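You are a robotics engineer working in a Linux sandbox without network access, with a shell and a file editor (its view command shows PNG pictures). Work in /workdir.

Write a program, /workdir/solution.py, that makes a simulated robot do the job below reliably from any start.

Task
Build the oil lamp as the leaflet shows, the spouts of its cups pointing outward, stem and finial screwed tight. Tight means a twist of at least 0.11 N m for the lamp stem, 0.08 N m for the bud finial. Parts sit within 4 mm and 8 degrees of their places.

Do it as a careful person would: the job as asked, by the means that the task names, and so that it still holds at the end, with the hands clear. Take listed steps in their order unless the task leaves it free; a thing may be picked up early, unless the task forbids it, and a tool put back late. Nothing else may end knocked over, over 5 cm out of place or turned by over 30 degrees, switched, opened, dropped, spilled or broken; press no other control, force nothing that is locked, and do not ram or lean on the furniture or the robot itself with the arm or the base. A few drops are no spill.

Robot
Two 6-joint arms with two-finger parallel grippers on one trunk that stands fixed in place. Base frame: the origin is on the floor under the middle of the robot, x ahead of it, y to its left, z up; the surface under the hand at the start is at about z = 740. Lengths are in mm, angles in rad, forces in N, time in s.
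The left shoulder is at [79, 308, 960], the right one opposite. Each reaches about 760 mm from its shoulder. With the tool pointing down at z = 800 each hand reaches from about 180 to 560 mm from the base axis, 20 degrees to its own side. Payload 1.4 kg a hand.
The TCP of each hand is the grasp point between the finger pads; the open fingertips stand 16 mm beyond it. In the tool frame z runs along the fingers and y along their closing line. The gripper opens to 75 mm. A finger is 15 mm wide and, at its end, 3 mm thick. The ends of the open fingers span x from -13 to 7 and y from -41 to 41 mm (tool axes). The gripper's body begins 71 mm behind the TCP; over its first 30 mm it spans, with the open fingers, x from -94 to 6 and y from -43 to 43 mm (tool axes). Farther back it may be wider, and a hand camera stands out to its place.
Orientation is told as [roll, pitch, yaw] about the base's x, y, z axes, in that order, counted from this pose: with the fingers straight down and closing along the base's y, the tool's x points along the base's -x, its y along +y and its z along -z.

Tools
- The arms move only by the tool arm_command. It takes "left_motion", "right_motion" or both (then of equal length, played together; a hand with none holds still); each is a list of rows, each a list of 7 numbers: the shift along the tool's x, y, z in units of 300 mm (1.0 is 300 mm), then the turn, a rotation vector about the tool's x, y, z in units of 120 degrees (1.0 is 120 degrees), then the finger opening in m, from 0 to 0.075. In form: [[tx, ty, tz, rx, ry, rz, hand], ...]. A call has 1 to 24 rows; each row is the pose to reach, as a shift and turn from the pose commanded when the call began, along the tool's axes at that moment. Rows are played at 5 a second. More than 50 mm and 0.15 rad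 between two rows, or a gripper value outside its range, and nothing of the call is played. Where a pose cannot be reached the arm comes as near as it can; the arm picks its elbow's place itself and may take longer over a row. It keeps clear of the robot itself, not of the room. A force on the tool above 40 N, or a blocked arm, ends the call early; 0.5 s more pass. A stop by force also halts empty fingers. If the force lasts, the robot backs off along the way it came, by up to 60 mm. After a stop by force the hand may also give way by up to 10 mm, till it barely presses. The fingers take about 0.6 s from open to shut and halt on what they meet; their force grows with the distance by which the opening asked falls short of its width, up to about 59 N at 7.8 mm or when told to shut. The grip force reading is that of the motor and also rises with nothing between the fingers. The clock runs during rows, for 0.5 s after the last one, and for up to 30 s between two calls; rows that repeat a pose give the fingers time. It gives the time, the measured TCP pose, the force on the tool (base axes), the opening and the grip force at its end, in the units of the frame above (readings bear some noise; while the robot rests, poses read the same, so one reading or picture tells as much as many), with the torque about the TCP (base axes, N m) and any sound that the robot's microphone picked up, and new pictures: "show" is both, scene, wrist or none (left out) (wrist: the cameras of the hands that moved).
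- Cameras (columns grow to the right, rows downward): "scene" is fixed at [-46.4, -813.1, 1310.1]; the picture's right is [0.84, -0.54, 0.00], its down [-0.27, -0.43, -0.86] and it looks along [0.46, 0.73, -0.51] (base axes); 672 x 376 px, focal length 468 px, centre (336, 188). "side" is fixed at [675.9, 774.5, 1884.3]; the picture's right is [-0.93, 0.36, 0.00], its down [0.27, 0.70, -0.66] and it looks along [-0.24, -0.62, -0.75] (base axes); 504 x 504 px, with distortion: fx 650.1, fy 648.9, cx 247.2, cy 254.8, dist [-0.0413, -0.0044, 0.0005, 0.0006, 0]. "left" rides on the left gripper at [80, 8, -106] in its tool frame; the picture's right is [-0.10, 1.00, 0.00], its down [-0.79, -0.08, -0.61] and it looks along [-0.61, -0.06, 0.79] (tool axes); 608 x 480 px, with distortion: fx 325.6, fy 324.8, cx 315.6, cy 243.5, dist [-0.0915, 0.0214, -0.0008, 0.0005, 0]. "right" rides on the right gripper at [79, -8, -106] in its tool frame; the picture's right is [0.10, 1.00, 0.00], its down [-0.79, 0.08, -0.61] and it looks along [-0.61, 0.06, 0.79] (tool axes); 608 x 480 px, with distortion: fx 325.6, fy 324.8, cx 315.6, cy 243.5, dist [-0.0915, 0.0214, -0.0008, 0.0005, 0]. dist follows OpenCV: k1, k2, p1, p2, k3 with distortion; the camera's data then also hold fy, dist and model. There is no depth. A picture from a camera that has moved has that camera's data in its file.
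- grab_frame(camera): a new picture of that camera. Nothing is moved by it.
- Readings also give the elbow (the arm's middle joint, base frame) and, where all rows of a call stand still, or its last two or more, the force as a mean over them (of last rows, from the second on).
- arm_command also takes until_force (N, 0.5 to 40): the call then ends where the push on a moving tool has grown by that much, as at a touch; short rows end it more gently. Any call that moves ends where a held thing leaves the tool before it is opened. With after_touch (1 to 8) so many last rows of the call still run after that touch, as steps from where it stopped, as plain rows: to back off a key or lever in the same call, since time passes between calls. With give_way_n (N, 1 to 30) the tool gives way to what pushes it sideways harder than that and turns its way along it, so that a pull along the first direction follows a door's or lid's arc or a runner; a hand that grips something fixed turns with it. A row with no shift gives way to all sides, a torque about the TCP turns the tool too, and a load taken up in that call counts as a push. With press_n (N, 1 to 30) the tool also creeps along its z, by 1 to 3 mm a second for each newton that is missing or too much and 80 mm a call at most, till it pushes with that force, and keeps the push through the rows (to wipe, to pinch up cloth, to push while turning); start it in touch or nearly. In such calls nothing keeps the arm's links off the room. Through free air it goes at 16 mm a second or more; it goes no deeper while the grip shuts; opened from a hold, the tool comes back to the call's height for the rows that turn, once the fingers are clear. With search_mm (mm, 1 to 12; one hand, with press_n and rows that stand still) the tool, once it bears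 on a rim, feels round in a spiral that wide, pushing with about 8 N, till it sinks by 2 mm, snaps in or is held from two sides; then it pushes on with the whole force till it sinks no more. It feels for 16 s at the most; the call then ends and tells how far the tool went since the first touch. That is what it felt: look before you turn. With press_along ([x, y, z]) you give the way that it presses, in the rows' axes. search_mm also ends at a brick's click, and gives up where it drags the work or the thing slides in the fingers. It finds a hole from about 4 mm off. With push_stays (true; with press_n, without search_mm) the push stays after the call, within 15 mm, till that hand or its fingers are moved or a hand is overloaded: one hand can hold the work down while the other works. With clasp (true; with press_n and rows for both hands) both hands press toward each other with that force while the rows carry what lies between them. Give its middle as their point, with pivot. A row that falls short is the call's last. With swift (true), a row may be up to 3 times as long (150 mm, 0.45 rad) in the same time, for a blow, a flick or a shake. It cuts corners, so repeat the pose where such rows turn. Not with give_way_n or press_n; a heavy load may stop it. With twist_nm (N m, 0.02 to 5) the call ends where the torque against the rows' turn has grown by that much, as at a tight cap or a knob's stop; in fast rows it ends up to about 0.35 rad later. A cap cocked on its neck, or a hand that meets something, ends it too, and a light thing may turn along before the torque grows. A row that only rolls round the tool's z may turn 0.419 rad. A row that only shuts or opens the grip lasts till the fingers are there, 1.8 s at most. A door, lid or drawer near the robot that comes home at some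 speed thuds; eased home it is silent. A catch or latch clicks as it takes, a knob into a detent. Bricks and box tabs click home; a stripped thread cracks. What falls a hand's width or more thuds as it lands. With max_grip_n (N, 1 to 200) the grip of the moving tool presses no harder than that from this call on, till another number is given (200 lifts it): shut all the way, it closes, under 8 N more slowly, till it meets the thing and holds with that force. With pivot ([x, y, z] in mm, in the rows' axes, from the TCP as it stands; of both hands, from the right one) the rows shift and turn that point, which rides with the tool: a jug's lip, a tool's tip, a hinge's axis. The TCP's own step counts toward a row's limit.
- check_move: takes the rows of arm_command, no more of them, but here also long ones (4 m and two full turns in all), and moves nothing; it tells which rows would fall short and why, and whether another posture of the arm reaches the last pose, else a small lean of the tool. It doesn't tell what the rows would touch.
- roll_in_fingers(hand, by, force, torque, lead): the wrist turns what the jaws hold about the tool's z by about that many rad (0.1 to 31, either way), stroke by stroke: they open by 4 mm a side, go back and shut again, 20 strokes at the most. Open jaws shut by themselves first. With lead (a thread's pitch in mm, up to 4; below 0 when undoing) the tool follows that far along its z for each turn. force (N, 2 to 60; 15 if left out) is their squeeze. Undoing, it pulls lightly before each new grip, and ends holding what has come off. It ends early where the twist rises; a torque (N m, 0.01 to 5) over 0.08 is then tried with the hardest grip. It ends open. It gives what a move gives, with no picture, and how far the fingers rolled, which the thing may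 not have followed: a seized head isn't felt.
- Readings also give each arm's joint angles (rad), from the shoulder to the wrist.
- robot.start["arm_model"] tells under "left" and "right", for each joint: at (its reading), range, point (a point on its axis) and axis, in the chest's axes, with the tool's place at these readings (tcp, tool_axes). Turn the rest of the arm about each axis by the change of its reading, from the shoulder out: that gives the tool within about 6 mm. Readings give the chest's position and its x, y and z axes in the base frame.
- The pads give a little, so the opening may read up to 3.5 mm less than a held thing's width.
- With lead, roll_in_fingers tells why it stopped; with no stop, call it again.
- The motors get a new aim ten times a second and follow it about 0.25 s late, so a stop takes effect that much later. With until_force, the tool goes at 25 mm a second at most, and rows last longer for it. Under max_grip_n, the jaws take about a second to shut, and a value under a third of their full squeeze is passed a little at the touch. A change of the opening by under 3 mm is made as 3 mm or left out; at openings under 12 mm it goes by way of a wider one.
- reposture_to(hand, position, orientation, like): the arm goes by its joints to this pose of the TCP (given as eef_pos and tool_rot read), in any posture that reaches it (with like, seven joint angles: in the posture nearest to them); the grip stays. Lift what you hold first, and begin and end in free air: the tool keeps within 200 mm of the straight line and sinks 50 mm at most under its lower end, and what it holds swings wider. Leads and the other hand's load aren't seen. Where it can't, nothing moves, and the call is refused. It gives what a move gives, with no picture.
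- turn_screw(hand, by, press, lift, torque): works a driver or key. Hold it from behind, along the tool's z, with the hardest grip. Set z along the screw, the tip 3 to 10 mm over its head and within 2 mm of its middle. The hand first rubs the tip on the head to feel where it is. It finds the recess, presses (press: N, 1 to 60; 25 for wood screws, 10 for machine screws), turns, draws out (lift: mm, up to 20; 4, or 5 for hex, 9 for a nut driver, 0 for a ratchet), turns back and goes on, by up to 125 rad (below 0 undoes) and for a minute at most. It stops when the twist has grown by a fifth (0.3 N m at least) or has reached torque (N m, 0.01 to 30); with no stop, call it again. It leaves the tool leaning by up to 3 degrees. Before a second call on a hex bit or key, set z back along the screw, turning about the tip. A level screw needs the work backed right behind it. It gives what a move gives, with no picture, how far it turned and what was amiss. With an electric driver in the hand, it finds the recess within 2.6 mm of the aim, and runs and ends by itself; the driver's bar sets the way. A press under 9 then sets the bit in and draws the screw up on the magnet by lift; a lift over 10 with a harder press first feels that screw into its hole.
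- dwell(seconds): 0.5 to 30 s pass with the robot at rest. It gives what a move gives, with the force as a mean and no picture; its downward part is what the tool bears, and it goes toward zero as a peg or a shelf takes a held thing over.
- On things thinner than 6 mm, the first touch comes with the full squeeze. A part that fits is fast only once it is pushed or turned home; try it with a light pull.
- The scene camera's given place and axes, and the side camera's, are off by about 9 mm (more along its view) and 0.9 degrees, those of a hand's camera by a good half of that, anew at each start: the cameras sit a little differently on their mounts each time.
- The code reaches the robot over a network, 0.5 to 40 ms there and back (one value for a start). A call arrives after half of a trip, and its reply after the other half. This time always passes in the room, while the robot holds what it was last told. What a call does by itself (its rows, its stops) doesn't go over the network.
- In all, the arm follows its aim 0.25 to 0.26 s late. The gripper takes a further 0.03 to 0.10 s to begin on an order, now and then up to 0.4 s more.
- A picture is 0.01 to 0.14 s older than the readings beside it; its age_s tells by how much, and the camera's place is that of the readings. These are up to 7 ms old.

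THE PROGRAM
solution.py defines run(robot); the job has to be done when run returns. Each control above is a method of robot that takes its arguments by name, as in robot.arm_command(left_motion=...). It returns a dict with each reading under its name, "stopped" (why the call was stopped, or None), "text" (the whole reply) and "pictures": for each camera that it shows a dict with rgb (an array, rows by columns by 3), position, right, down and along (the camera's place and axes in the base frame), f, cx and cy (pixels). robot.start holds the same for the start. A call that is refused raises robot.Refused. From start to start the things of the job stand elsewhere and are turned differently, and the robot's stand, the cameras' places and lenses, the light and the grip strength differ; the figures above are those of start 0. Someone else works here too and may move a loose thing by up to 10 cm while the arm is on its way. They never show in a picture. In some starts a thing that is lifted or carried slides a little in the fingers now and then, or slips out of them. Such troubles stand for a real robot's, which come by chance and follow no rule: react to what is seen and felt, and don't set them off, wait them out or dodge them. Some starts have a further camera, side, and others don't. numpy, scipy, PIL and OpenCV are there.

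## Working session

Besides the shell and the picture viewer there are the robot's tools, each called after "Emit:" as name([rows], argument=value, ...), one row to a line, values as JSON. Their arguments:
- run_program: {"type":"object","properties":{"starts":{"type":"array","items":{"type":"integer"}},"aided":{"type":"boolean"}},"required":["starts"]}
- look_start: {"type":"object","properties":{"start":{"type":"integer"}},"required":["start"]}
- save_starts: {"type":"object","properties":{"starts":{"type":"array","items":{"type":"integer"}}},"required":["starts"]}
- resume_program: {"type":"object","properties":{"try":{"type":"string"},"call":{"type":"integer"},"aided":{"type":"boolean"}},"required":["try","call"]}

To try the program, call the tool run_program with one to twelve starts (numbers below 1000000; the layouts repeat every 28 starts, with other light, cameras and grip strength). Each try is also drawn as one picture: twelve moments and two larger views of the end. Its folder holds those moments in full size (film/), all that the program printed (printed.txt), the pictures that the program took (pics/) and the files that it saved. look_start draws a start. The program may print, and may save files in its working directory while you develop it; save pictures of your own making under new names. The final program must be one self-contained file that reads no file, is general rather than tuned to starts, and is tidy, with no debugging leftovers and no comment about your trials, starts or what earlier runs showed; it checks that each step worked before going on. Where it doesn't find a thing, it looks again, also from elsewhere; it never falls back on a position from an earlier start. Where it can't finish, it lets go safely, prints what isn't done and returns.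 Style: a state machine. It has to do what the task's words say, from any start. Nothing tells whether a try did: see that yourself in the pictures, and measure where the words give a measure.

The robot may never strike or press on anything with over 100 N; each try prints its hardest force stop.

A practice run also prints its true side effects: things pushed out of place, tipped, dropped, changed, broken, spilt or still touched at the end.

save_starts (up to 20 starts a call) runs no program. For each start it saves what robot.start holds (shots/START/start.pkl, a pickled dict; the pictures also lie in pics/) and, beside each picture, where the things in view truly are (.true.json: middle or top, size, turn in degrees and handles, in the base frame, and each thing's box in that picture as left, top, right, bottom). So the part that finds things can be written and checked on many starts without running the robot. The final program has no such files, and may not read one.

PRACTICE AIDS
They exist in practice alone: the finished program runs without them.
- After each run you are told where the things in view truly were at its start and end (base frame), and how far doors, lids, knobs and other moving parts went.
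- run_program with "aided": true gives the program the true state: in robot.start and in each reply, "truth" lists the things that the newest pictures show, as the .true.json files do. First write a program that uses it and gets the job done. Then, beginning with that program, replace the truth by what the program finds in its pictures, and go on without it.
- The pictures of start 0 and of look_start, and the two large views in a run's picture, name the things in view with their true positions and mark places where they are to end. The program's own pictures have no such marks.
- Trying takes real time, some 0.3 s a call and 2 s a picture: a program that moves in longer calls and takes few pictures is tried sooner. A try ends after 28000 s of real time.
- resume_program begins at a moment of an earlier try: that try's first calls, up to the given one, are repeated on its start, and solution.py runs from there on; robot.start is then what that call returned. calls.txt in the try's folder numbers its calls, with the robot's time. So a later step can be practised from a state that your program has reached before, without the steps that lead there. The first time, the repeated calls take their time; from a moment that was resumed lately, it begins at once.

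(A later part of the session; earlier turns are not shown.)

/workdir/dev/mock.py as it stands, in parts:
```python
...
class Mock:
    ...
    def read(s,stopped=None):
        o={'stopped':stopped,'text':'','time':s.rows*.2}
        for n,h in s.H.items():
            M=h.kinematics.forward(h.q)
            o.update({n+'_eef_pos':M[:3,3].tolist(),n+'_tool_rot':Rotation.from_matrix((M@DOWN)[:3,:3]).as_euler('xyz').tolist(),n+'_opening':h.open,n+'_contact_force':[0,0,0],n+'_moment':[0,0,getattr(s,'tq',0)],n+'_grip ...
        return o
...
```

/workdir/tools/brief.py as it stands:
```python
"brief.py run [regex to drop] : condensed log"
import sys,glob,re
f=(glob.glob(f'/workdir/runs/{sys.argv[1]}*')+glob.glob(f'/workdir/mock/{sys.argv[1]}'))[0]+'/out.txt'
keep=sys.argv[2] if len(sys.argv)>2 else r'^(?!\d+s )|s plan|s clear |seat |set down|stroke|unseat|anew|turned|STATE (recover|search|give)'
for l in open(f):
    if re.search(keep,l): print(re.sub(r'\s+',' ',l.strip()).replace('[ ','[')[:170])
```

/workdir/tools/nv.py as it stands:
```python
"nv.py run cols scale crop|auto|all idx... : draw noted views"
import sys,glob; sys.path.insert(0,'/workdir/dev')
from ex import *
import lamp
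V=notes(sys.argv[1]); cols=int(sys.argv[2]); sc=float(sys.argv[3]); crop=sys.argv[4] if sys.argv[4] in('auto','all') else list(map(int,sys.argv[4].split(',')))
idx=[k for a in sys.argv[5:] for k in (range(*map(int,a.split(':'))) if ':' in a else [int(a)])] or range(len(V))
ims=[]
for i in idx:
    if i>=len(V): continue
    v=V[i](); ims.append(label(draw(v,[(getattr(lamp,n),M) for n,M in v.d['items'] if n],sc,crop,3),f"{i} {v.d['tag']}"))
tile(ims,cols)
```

```bash
cd /workdir; python tools/brief.py 049_start215 | cut -c1-150 | tail -42; echo; python tools/brief.py 049_start222 | cut -c1-150 | tail -42
```

```text
55s anew#66 stem 0.34 [227.68 -504.84 774.1 ] 73.15
56s plan arm [581.46 -278.15 781.16] right True 0.00 0.30 0.00 0.18 0
57s seat arm right 4 0.05 0.00 10.25
58s plan arm [611.19 -248.67 781.25] right True 0.00 0.86 0.01 0.18 0
58s seat arm right 0 0.89 0.00 19.91
61s plan arm [670.21 -186.52 779.25] right True 0.00 2.58 0.01 0.18 0
62s seat arm right 3 0.00 0.00 46.07
65s plan arm [641.1 -219.44 780.89] right False 0.00 2.25 0.01 0.25 0
67s anew#115 arm 0.39 [663.82 -243.11 766.95] 1.04
68s set down arm right [467.13 -169.28 765.3 ] 10.00 0.34 12
68s plan arm [513.63 -168.16 766.54] right True 0.00 0.25 0.00 0.25 0
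69s seat arm right 1 0.68 0.00 4.63
73s plan arm [700.33 -156.81 778.81] right False 0.00 4.91 0.19 2.50 0
76s anew#144 dish 0.49 [700.55 -151.78 766.5 ] 20.57
76s STATE search
78s plan arm [700.01 -159.71 778.28] right False 0.00 4.88 0.21 2.50 0
80s set down arm right [515.32 -121.08 765.3 ] 10.00 2.57 14
lay_down: stopped in row 5 (right hand): the held thing left the tool; the commanded pose is now the measured one
80s STATE recover
the arm has fallen
83s STATE search
95s plan arm [690.81 -155.9 773.88] left True 0.00 inf inf 2.50 0
plan: no hand can take the arm as it lies
95s STATE recover
97s STATE search
104s plan arm [700.34 -151.43 759.84] left True 0.00 inf inf 2.50 0
plan: no hand can take the arm as it lies
104s STATE recover
107s STATE search
114s plan arm [700.92 -151.61 759.13] left True 0.00 inf inf 2.50 0
plan: no hand can take the arm as it lies
114s STATE recover
117s STATE search
126s plan arm [700.27 -151.73 759.88] left True 0.00 inf inf 2.50 0
plan: no hand can take the arm as it lies
126s STATE recover
128s STATE search
136s plan arm [698.93 -153.31 763.4 ] left True 0.00 inf inf 2.50 0
plan: no hand can take the arm as it lies
136s STATE give_up
Not done: 1 x arm not fitted; 1 x collar not fitted; 1 x stem not fitted; 5 x cup not fitted; 1 x dish not fitted; 1 x finial not fitted
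REAL 563.465713262558 RSS 274

80s plan collar [469.09 182.93 755.55] left True 0.00 0.34 0.00 0.01 0
81s seat collar left 0 0.00 90.00 9.31
84s plan stem [439.09 302.82 758.78] left True 0.00 1.78 0.00 0.09 0
85s seat stem left 0 0.02 -30.00 46.94
87s stroke stem left 3.03 0.16 1.00
96s plan cup [419.21 -187.44 768.57] right True 0.00 0.18 0.00 0.00 0
96s seat cup right 3 0.03 0.00 10.62
98s plan cup [416.93 -392.63 751.53] right True 0.00 0.16 0.00 0.00 0
104s anew#197 cup 0.48 [417.29 -392.16 750.2 ] 3.23
104s seat cup right 4 0.55 0.00 1.70
108s plan cup [641.02 -96.78 763.12] right True 0.00 1.84 0.00 0.00 0
115s anew#216 cup 0.53 [638.14 -95.69 756.73] 0.75
115s seat cup right 0 0.14 0.00 28.22
120s plan cup [506.09 239.53 772.32] left False 0.00 3.00 4.72 0.00 0.00
124s plan cup [487.35 239.22 773.39] left False 0.00 3.00 3.20 0.00 0.00
128s plan cup [489.64 245.91 773.91] left False 0.00 3.00 3.67 0.00 0.00
133s plan cup [491.12 237.08 773.39] left False 0.00 3.00 4.69 0.00 0.00
pick: the cup is not where it was
134s STATE recover
143s plan cup [483.86 237.89 776.03] left False 0.00 3.00 1.81 0.00 0.01
pick: the cup is not where it was
145s STATE recover
151s STATE search
158s plan cup [506.24 250.82 763.38] left False 0.00 5.57 7.85 0.00 0.33
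163s anew#270 cup 0.24 [514.67 242.21 775.38] 60.61
pick: the cup is not where it was
163s STATE recover
168s STATE search
175s plan cup [505.89 331.11 764.14] left False 0.00 3.24 5.48 0.00 0.17
179s plan cup [500.13 327.9 767.36] left False 0.00 3.03 3.25 0.00 0.06
184s anew#288 cup 0.33 [494.07 330.19 770.33] 144.01
pick: the cup is not where it was
184s STATE recover
190s STATE search
196s stroke stem left 3.00 0.16 1.00
199s turned -42.00 [-7.32 -13.09 0. ] -37.15 [-2.04 -10.77 1.04]
203s plan cup [500.83 169.58 765.51] left False 0.00 3.76 6.82 0.00 0.01
207s plan cup [493.17 169.48 773.01] left False 0.00 3.00 1.88 0.00 0.00
pick: the fingers missed the cup
208s STATE give_up
Not done: 2 x cup not fitted; 1 x dish not fitted; 1 x finial not fitted
REAL 843.8130304813385 RSS 292
```

```bash
cd /workdir && for s in 196 201 208 216 217 223; do echo "== $s"; python tools/brief.py 049_start$s '^(?!\d+s )' | grep -v "built" | sort | uniq -c | cut -c1-130; done
```

```text
== 196
      1 REAL 1078.0436429977417 RSS 317
      1 lay_down: right hand out of reach, approached as far as the arm can
== 201
      1 REAL 1097.5136229991913 RSS 271
      1 pick: the cup is not where it was
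== 208
      1 REAL 931.8905711174011 RSS 304
== 216
      1 REAL 1183.5751581192017 RSS 319
      2 pick: right hand out of reach, approached as far as the arm can
      1 pick: stopped in row 6 (right hand): the held thing left the tool; the commanded pose is now the measured one
      1 the cup has fallen
== 217
      1 REAL 1057.7040045261383 RSS 291
      1 mount: stopped in row 5 (right hand): the held thing left the tool; the commanded pose is now the measured one
      1 the dish has fallen
== 223
      1 REAL 1054.5397622585297 RSS 310
      1 pick: the cup is not where it was
```

```bash
cd /workdir && grep -n "part#\|explored\|gone" runs/049_start222/out.txt | cut -c1-130 | head -70; sed -n 1,93p src/30_vision.py
```

```text
48:21s part#20 collar 0.72 [469.09 182.93 755.55] 0.25 -179.61 1717.37
50:21s part#22 arm 0.00 [394.1  170.49 767.16] 10.00 90.00 167.31
51:21s explored#23 left 169.87 2959.70 40 [0, 0, 1, 5, 1, 1]
54:22s part#24 dish 0.64 [ 514.71 -154.55  765.33] 0.56 179.63 4619.26
56:22s part#26 finial 0.49 [ 504.55 -257.4   759.14] 89.41 80.62 674.75
57:22s explored#27 left 1248.70 1962.00 47 [0, 0, 1, 5, 0, 0]
60:24s part#28 cup 0.62 [641.02 -96.78 763.12] 0.29 19.69 1415.36
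61:24s explored#29 left 474.59 2020.26 57 [0, 0, 1, 4, 0, 0]
63:27s part#30 cup 0.59 [ 416.93 -392.63  751.53] 1.56 22.45 1501.40
64:28s explored#31 right 164.56 1671.44 54 [0, 0, 1, 3, 0, 0]
67:30s part#33 cup 0.49 [ 703.14 -190.53  755.82] 59.99 -93.46 1198.78
68:30s explored#34 right 373.68 851.37 33 [0, 0, 1, 2, 0, 0]
71:34s part#36 cup 0.34 [ 493.82 -174.65  766.57] 88.19 -17.27 347.85
72:34s explored#37 right 180.65 680.15 27 [0, 0, 1, 2, 0, 0]
77:35s part#39 stem 0.33 [383.74 177.49 760.58] 92.40 147.41 603.92
79:36s part#41 cup 0.45 [380.03  41.05 762.75] 1.53 -123.68 526.15
80:36s explored#42 right 145.09 561.00 34 [0, 0, 1, 1, 0, 0]
84:39s part#44 stem 0.51 [379.4  175.28 761.7 ] 93.51 150.32 1364.18
85:39s explored#45 right 169.39 496.77 34 [0, 0, 0, 1, 0, 0]
88:40s explored#46 left 75.91 266.66 26 [0, 0, 0, 1, 0, 0]
91:40s explored#47 left 41.94 269.12 49 [0, 0, 0, 1, 0, 0]
94:41s explored#48 left 50.76 202.36 38 [0, 0, 0, 1, 0, 0]
98:45s part#50 cup 0.41 [506.09 239.53 772.32] 118.36 97.63 432.13
100:45s part#52 finial 0.16 [509.95 174.55 759.3 ] 85.04 80.03 117.34
101:45s explored#53 left 26.69 190.88 42 [0, 0, 0, 0, 0, 0]
686:153s part#261 cup 0.52 [506.38 338.24 763.65] 42.26 67.63 532.64
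688:154s part#263 cup 0.55 [505.23 292.12 764.45] 42.39 103.46 359.02
690:156s part#265 cup 0.56 [506.24 250.82 763.38] 42.35 92.74 183.18
691:156s explored#266 left 1131.03 964.24 11 [0, 0, 0, 0, 0, 0]
717:170s part#279 cup 0.59 [505.89 331.11 764.14] 42.68 -89.66 230.27
719:172s part#281 cup 0.66 [505.22 271.81 764.68] 42.04 100.93 143.60
720:172s explored#282 left 1052.28 962.81 11 [0, 0, 0, 0, 0, 0]
753:192s part#297 cup 0.40 [500.19 225.64 765.94] 42.38 -101.90 259.37
755:194s part#299 cup 0.42 [499.11 298.56 767.91] 41.13 101.17 302.79
757:195s part#301 cup 0.55 [500.83 169.58 765.51] 40.80 -78.55 136.07
758:195s explored#302 left 1066.16 482.46 3 [0, 0, 0, 0, 0, 0]
# ---------------------------------------------------------------------------------------------
# Matching meshes to pictures
# ---------------------------------------------------------------------------------------------

Fit = namedtuple("Fit", "pose score information count")
Materials = namedtuple("Materials", "felt white metal hidden")


class View:
    """A picture with its camera model and the camera's pose."""

    def __init__(self, picture, pose=None):
        self.rgb = picture["rgb"]
        self.size = np.array(self.rgb.shape[1::-1])
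        self.focal = np.array([picture["f"], picture.get("fy", picture["f"])])
        self.middle = np.array([picture["cx"], picture["cy"]]) - 0.5
        self.dist = np.array(picture.get("dist", np.zeros(5)), float)
        axes = Rotation.from_matrix(np.c_[picture["right"], picture["down"], picture["along"]])
        self.given = frame(axes.as_matrix(), picture["position"])
        self.pose = self.given if pose is None else pose
        self.blockers = []
        self.last_row = self.size[1]

    def tints(self):
        """How red, how yellow and how light each pixel is."""
        soft = cv2.GaussianBlur(self.rgb.astype(np.float32), (0, 0), 0.7)
        return *(np.log((soft[..., k] + 10) / (soft[..., k + 1] + 10)) for k in (0, 1)), soft[..., 1]

    @functools.lru_cache(3)
    def features(self):
        """The channels in which edges are sought."""
        _, yellow, light = self.tints()
        yellow = np.minimum(yellow + 0.5 * np.clip((light - 205) / 30, 0, 1), 0.5)
        return np.dstack([cv2.GaussianBlur(16 * np.sqrt(self.rgb.astype(np.float32) + 8), (0, 0), 0.7), 130 * yellow])

    def pixels(self, local):
        """Pixels of points given in the camera's frame."""
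        depth = np.maximum(local[..., 2], 1)
        x, y = local[..., 0] / depth, local[..., 1] / depth
        k1, k2, p1, p2, k3 = self.dist
        r = np.minimum(x * x + y * y, 4)
        gain = 1 + r * (k1 + r * (k2 + r * k3))
        return np.stack([x * gain + 2 * p1 * x * y + p2 * (r + 2 * x * x),
                         y * gain + 2 * p2 * x * y + p1 * (r + 2 * y * y)], -1) * self.focal + self.middle

    def project(self, points):
        return self.pixels(apply(inv(self.pose), points))

    def inside(self, pixels, margin=4):
        return (pixels > margin).all(-1) & (pixels < [self.size[0] - 1 - margin, self.last_row - 1 - margin]).all(-1)

    def on_plane(self, pixels, z):
        """Where the rays through these pixels meet a level plane."""
        matrix = np.r_[np.c_[np.diag(self.focal), self.middle], [Z]]
        flat = cv2.undistortPoints(np.array(pixels, float).reshape(-1, 1, 2), matrix, self.dist)[:, 0]
        rays = np.c_[flat, np.ones(len(flat))] @ self.pose[:3, :3].T
        return self.pose[:3, 3] + rays * (z - self.pose[2, 3]) / np.minimum(rays[:, 2:], -0.02)

    def silhouette(self, shapes):
        """Mask of the pixels that these (shape, pose) cover."""
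        mask = np.zeros(self.rgb.shape[:2], np.uint8)
        for shape, pose in shapes:
            local = apply(inv(self.pose) @ pose, shape.points)
            facing = shape.normals @ apply(inv(pose), self.pose[:3, 3]) > shape.levels
            faces = shape.faces[facing & (local[shape.faces, 2] > 20).all(1)]
            for corners in np.round(4 * self.pixels(local)).clip(-1e5, 1e5).astype(np.int32)[faces]:
                cv2.fillConvexPoly(mask, corners, 1, shift=2)
        return mask > 0

    def materials(self):
        red, yellow, light = self.tints()
        felt = (red > 0.27) & (yellow < 0.1) & (light > 35)
        yellow -= np.median(yellow[felt]) + 0.02 if felt.sum() > 5000 else 0
        hidden = grown(self.silhouette(self.blockers), 4)
        hidden[self.last_row:] = True
        white = (light > 150) & (yellow < 0.13) & (red < 0.13)
        brass = ((yellow > 0.33) | (yellow - red > 0.15) & (yellow > 0.2)) & (light > 40)
        mirrored = (yellow > 0.17) & (red > 0.42) | (light > 190) & (red < 0.1)
        metal = grown(grown(brass | mirrored, 2), -2)
        return Materials(*(mask & ~hidden for mask in (felt, white, metal)), hidden)

    def ground_of(self, mask, z, stride=3):
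        """Points on a level plane that the mask's pixels show."""
        pixels = np.argwhere(mask[::stride, ::stride])[:, ::-1] * stride
        return self.on_plane(pixels, z) if len(pixels) else np.zeros((0, 3))

    def sample(self, mask, points):
        """The mask's values where these points show; False outside the picture."""
        pixels = self.project(points)
        columns, rows = np.round(pixels.clip(0, self.size - 1)).astype(int).T
        return mask[rows, columns] & self.inside(pixels)
```

```bash
cd /workdir && python tools/nv.py 049_start222 3 1.0 0,0,608,400 50 265 281 33 34 53
```

```text
(no output)
```

View /workdir/tmp/a.png

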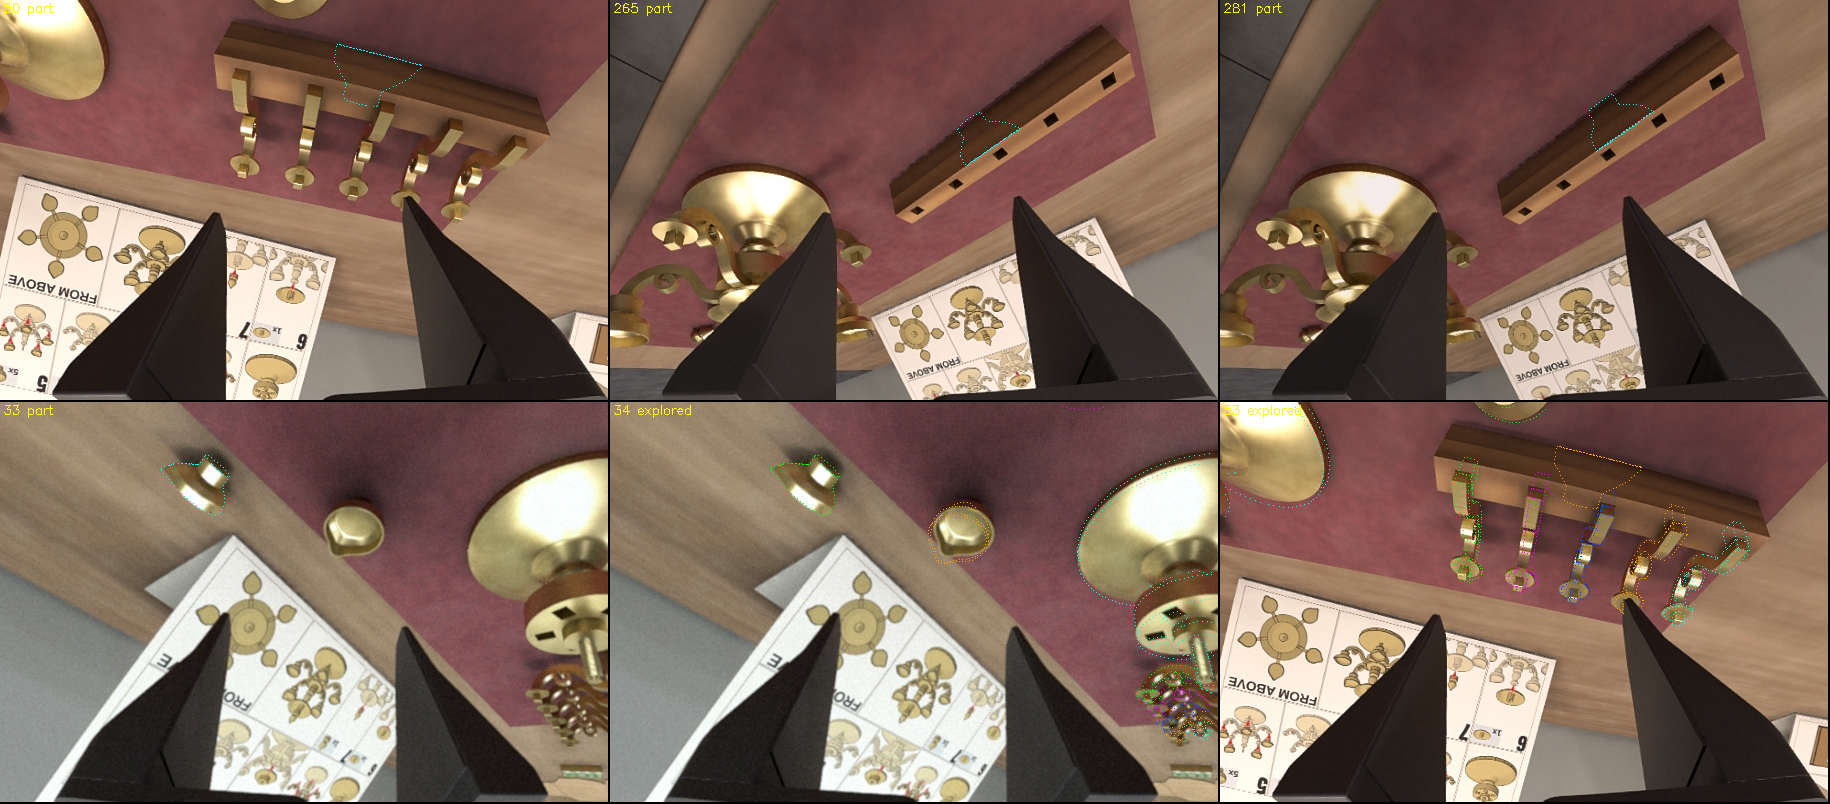

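```bash
cd /workdir && grep -n "s board\|errors\|rack#\|base#\|lamp?" runs/049_start222/out.txt | cut -c1-200 | awk 'NR<28 || /rack/' | head -40; for f in runs/04[789]*/out.txt; do python - <<E
import re,numpy as np
L=open('$f').read(); b=[l for l in L.split('\n') if 's board' in l]
s=[l for l in L.split('\n') if 's site' in l]
r=[list(map(float,re.findall(r'-?\d+\.\d*',l.split('rack#')[1]))) for l in L[:L.find(' site ')].split('\n') if 'rack#' in l]
r=np.array([x for x in r if x[0]>0.45])
if b and s and len(r):
    v=list(map(float,re.findall(r'-?\d+\.\d*',b[-1].split('board')[1])))
    print('$f'[5:17],int('$f'[14:17])%28,np.round(v[:2]),round(v[5],1),'arms off',np.median(r[:,1:4],0).round(1),end=' | ')
E
done
```

```text
3:1s lamp?#0 0.64 286
6:2s base#1 right 0.62 483 [ 5.08 0.42 19.52][ 2.75 -6.11 -0.57]
9:4s base#2 right 0.66 464 [-1.11 0.85 2.96][ 0.35 -0.33 0.12]
11:5s base#3 right 0.65 465 [21.08 13.54 22.1 ][ 2.44 -2.62 -0. ]
12:6s base#4 right 0.65 377 [8.41 3.78 7.37][ 1.2 -0.16 -0.06]
16:6s base#5 right 0.60 447 [-2.94 -2.49 -2.03][-0.11 0.7  0.13]
18:7s base#6 right 0.60 372 [-1.05 1.21 -1.14][0.09 0.19 0.14]
20:8s base#7 right 0.67 378 [ 1.42 -0.07 0.64][ 0.07 -0.08 -0.17]
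21:8s errors right [-0.0, 0.27, -0.88, 7.58, -0.95, -0.19] [ 0.69 -4.61 1.08][ 0.19 -0.26 0.19] [ 0.04 -0.12  0.28 -0.05] [ 0.    0.   -0.46] [528.98   1.87  -0.25]
23:9s base#8 left 0.69 493 [ -3.02 -16.86  7.25][-2.32 -2.09 -3.1 ]
26:12s base#9 left 0.72 452 [ 1.34 -2.37 1.78][-0.26 -0.26 -0.16]
30:14s base#10 left 0.71 452 [2.11 0.28 1.25][-0.34 0.27 0.05]
32:15s base#11 left 0.72 375 [ 0.24 0.5 -2.55][-0.24 0.12 0.3 ]
34:16s base#12 left 0.71 447 [-0.82 -0.1 -1.44][-0.15 0.1  0.21]
36:17s base#13 left 0.74 377 [ 0.67 -0.62 0.69][-0.12 -0.04 0.21]
38:18s base#14 left 0.67 460 [-1.71 -1.53 0.81][-0.2  0.3 -0.09]
39:19s errors left [-0.1, 0.07, 0.11, 2.68, 1.79, 3.29] [ 0.59 -0.67 10.27][-0.19 0.34 0.13] [ 0.   -0.01  0.16 -0.03] [ 0.19  1.41 -0.03] [528.22   0.56   0.1 ]
40:20s board [526.71  0.56 749. ][0. 0. 0.1] [769.09 69.64 740. ][ 1.23 23.98 -5.81]
42:20s board [526.53  0.56 749. ][0. 0. 0.1] [768.93 69.76 740. ][ 1.23 23.98 -5.81]
43:20s rack#15 0.61 [-8.05 0.74 -3.14][-0.19 -0.79 0.78]
44:20s rack#16 0.58 [-8.85 1.53 -1.97][ 0.11 -0.42 0.45]
45:20s rack#17 0.57 [-7.5  1.21 -3.32][-0.38 -0.66 0.47]
46:21s rack#18 0.58 [-9.72 1.84 -0.92][ 0.62 -0.35 0.26]
47:21s rack#19 0.63 [-8.06 2.55 -2.59][ 0.56 -0.55 0.15]
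53:22s board [526.45  0.56 749. ][0. 0. 0.1] [768.84 69.76 740. ][ 1.23 23.98 -5.81]
59:23s board [526.45  0.56 749. ][0. 0. 0.1] [768.85 69.82 740. ][ 1.23 23.98 -5.81]
62:24s board [526.45  0.56 749. ][0. 0. 0.1] [768.85 69.82 740. ][ 1.23 23.98 -5.81]
047_start142 2 [415.  -1.] -0.1 arms off [-1.2  2.5 -1.5] | 047_start143 3 [469.  51.] 0.9 arms off [2.3 3.3 1.4] | 047_start146 6 [518.  85.] 0.0 arms off [-0.9 15.4 -1.3] | 047_start157 17 [465. -50.] 0.3 arms off [-1.3  1.3 -0.2] | 047_start158 18 [416.   1.] -0.1 arms off [-1.3  3.2 -1.4] | 047_start162 22 [468. 101.] 0.7 arms off [2.  0.1 1.6] | 047_start164 24 [467. -51.] -0.5 arms off [-2.5  0.4 -0.3] | 048_start168 0 [364. -99.] -0.7 arms off [-0.7  1.9  0.2] | 048_start170 2 [415.   0.] -0.2 arms off [-1.1  2.  -1.8] | 048_start171 3 [467.  50.] -0.2 arms off [-0.4  3.9  1.4] | 048_start175 7 [417.   0.] 0.1 arms off [-0.6  1.6 -1.3] | 048_start183 15 [467.  51.] 0.8 arms off [ 0.9  1.6 -0.9] | 048_start186 18 [417.   1.] -0.0 arms off [-1.4  3.1 -1.1] | 048_start187 19 [ 434. -367.] -45.4 arms off [4.3 0.3 2.2] | 048_start191 23 [466.  52.] -0.0 arms off [-1.5  3.4 -1.8] | 049_start196 0 [364. -99.] -0.3 arms off [-1.1  0.8  1.2] | 049_start201 5 [ 517. -100.] -0.4 arms off [-1.1  1.   0.6] | 049_start208 12 [416.   1.] -0.0 arms off [ 0.2  2.8 -1.3] | 049_start215 19 [ 434. -367.] -45.5 arms off [0.2 1.6 1.1] | 049_start216 20 [366. -49.] 0.3 arms off [2.2 2.2 0.1] | 049_start217 21 [468.  52.] 0.9 arms off [1.4 2.6 0.2] | 049_start222 26 [526.   1.] 0.1 arms off [-8.1  1.5 -2.6] | 049_start223 27 [365.  51.] -0.2 arms off [ 0.1  2.1 -1. ] | 
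```

```bash
cd /workdir && grep -v " tap \|moving" runs/049_start215/out.txt | sed -n '/^73s plan/,/^97s/p' | cut -c1-160 | head -64; python tools/nv.py 049_start215 3 1.0 0,0,608,400 141 144 150 151 152 153
```

```text
73s plan arm [ 700.33 -156.81  778.81] right False 0.00 4.91 0.19 2.50 0
73s STATE pick
73s examine#141 arm 0.35 [4.26 0.19 2.43][-0.71 0.44 -0.74]
73s retilt#142 arm 0.35 0.36 [ 703.15 -160.19  780.77] 2.00 -55.45
76s retilt#143 dish 0.28 0.49 [ 700.55 -151.78  766.5 ] 20.57 -46.85
76s anew#144 dish 0.49 [ 700.55 -151.78  766.5 ] 20.57
76s replan [ 21.13 -13.19 54.38][-5.46 16.88 6.95] 0.26 inf
76s STATE choose
76s STATE search
77s board [ 434.44 -366.7  749. ][ 0.   0.  -45.45] [ 611.17 -558.19 740. ][ 9.1  22.83 -42.8 ]
77s rack#145 0.04 [ 0.18 -0.45 11.79][ 2.92 27.87 5.35]
77s rack#146 0.03 [ 0.01 -1.85 11.88][ 4.52 28.43 7.15]
77s rack#147 0.02 [-0.37 -5.64 12.35][ 1.22 29.41 -2.25]
77s rack#148 0.06 [-3.61 -0.93 7.35][-3.14 16.9  0.4 ]
77s rack#149 0.44 [ 0.67 0.26 -0.41][ 1.55 -0.17 0.11]
77s explored#150 right 163.57 1479.30 0 [0, 0, 0, 0, 0, 0]
77s STATE choose
77s STATE plan
78s plan arm [ 700.01 -159.71  778.28] right False 0.00 4.88 0.21 2.50 0
78s STATE pick
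78s examine#151 arm 0.41 [3.06 2.72 2.12][ 1.76 -0.07 -1.01]
78s retilt#152 arm 0.41 0.39 [ 703.84 -160.48  780.42] 3.92 -109.68
78s refind#153 arm 0.40 288 [-0.42 -0.11 0.64][0.23 0.14 0.01]
78s at grasp [-2.19 0.93 1.28][ 0.13 -0.37 0.07] [-8.8, -1.6, 0.6]
78s grip 20.60
79s held#154 0.41 0.41 458 [ 0.93 -0.22 -0.13][-0.6 -0.44 -0.08]
79s STATE lay_down
80s set down arm right [ 515.32 -121.08  765.3 ] 10.00 2.57 14
lay_down: stopped in row 5 (right hand): the held thing left the tool; the commanded pose is now the measured one
80s STATE recover
the arm has fallen
81s lamp#155 0.47 922 [ 1.6 -1.24 -0.31][ 0.02 -0.12 -0.11]
82s lamp#156 0.50 973 [ 0.74 0.68 -0.61][-0.11 0.01 0.25]
83s fitted#157 arm 2 0.12 151 [-0.12 0.96 0.15][-0.07 -0.92 1.01]
83s fitted#158 arm 4 0.43 154 [0.19 0.02 0.07][0.15 2.  0.26]
83s fitted#159 arm 0 0.44 124 [-0.23 -0.71 0.2 ][-0.31 2.07 -0.3 ]
83s fitted#160 arm 3 0.54 212 [0.15 0.43 0.07][ 0.95 0.78 -0.06]
83s fitted#161 arm 1 0.54 191 [ 0.03 -0.15 -0.16][-0.78 1.35 0.1 ]
83s STATE choose
83s STATE search
83s rack#162 0.02 [-12.92  1.24  8.21][-6.47 23.68 -5.13]
84s rack#163 0.00 [ 4.87 4.7 13.04][-6.81 30.28 -6.2 ]
84s rack#164 0.00 [-4.25 3.17 -2.29][-0.24 -0.47 -4.59]
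84s rack#165 0.00 [-4.5  1.96 -2.3 ][-0.27 -0.55 -0.96]
84s rack#166 0.20 [ 2.05 5.37 15.03][-11.95 34.59  1.4 ]
86s retilt#167 cup 0.36 0.37 [ 685.02 -162.92  768.35] 54.47 15.12
86s part#168 cup 0.36 [ 685.92 -166.74  767.44] 62.49 -99.62 867.77
86s explored#169 right 1052.38 790.87 9 [1, 0, 0, 0, 0, 0]
86s rack#170 0.18 [-12.53 -5.46  2.58][ 4.06 16.31 1.76]
86s rack#171 0.00 [-4.88 3.6 -3.61][ 0.09 -0.92 -2.89]
86s rack#172 0.00 [ -0.14 -14.42 13.63][ 6.38 30.31 13.97]
86s rack#173 0.02 [-1.44 8.14 11.96][-0.26 28.46 -0.97]
87s rack#174 0.22 [ 2.08 4.76 13.3 ][-1.71 35.87 -0.41]
87s explored#175 right 291.82 272.68 12 [1, 0, 0, 0, 0, 0]
87s rack#176 0.01 [-6.55 3.5  5.65][ 2.21 17.41 0.5 ]
87s rack#177 0.00 [-6.21 2.19 6.67][10.74 17.45 0.1 ]
87s rack#178 0.00 [-6.53 1.2  6.6 ][ 2.26 17.5  2.86]
87s rack#179 0.09 [-5.34 17.25 10.58][10.8 17.47 1.18]
88s rack#180 0.15 [ 5.21 7.27 16.29][-3.9 38.68 -0.68]
90s retilt#181 arm 0.14 0.14 [ 676.94 -169.35  778.22] 71.12 177.66
90s part#182 arm 0.14 [ 676.46 -169.03  778.89] 70.16 99.06 702.26
90s explored#183 right 78.10 155.86 11 [1, 0, 0, 0, 0, 0]
90s rack#184 0.03 [-10.  -10.77  7. ][ 1.01 21.98 0.11]
90s rack#185 0.01 [ 1.69 -1.54 12.61][ 9.63 29.72 6.55]
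```

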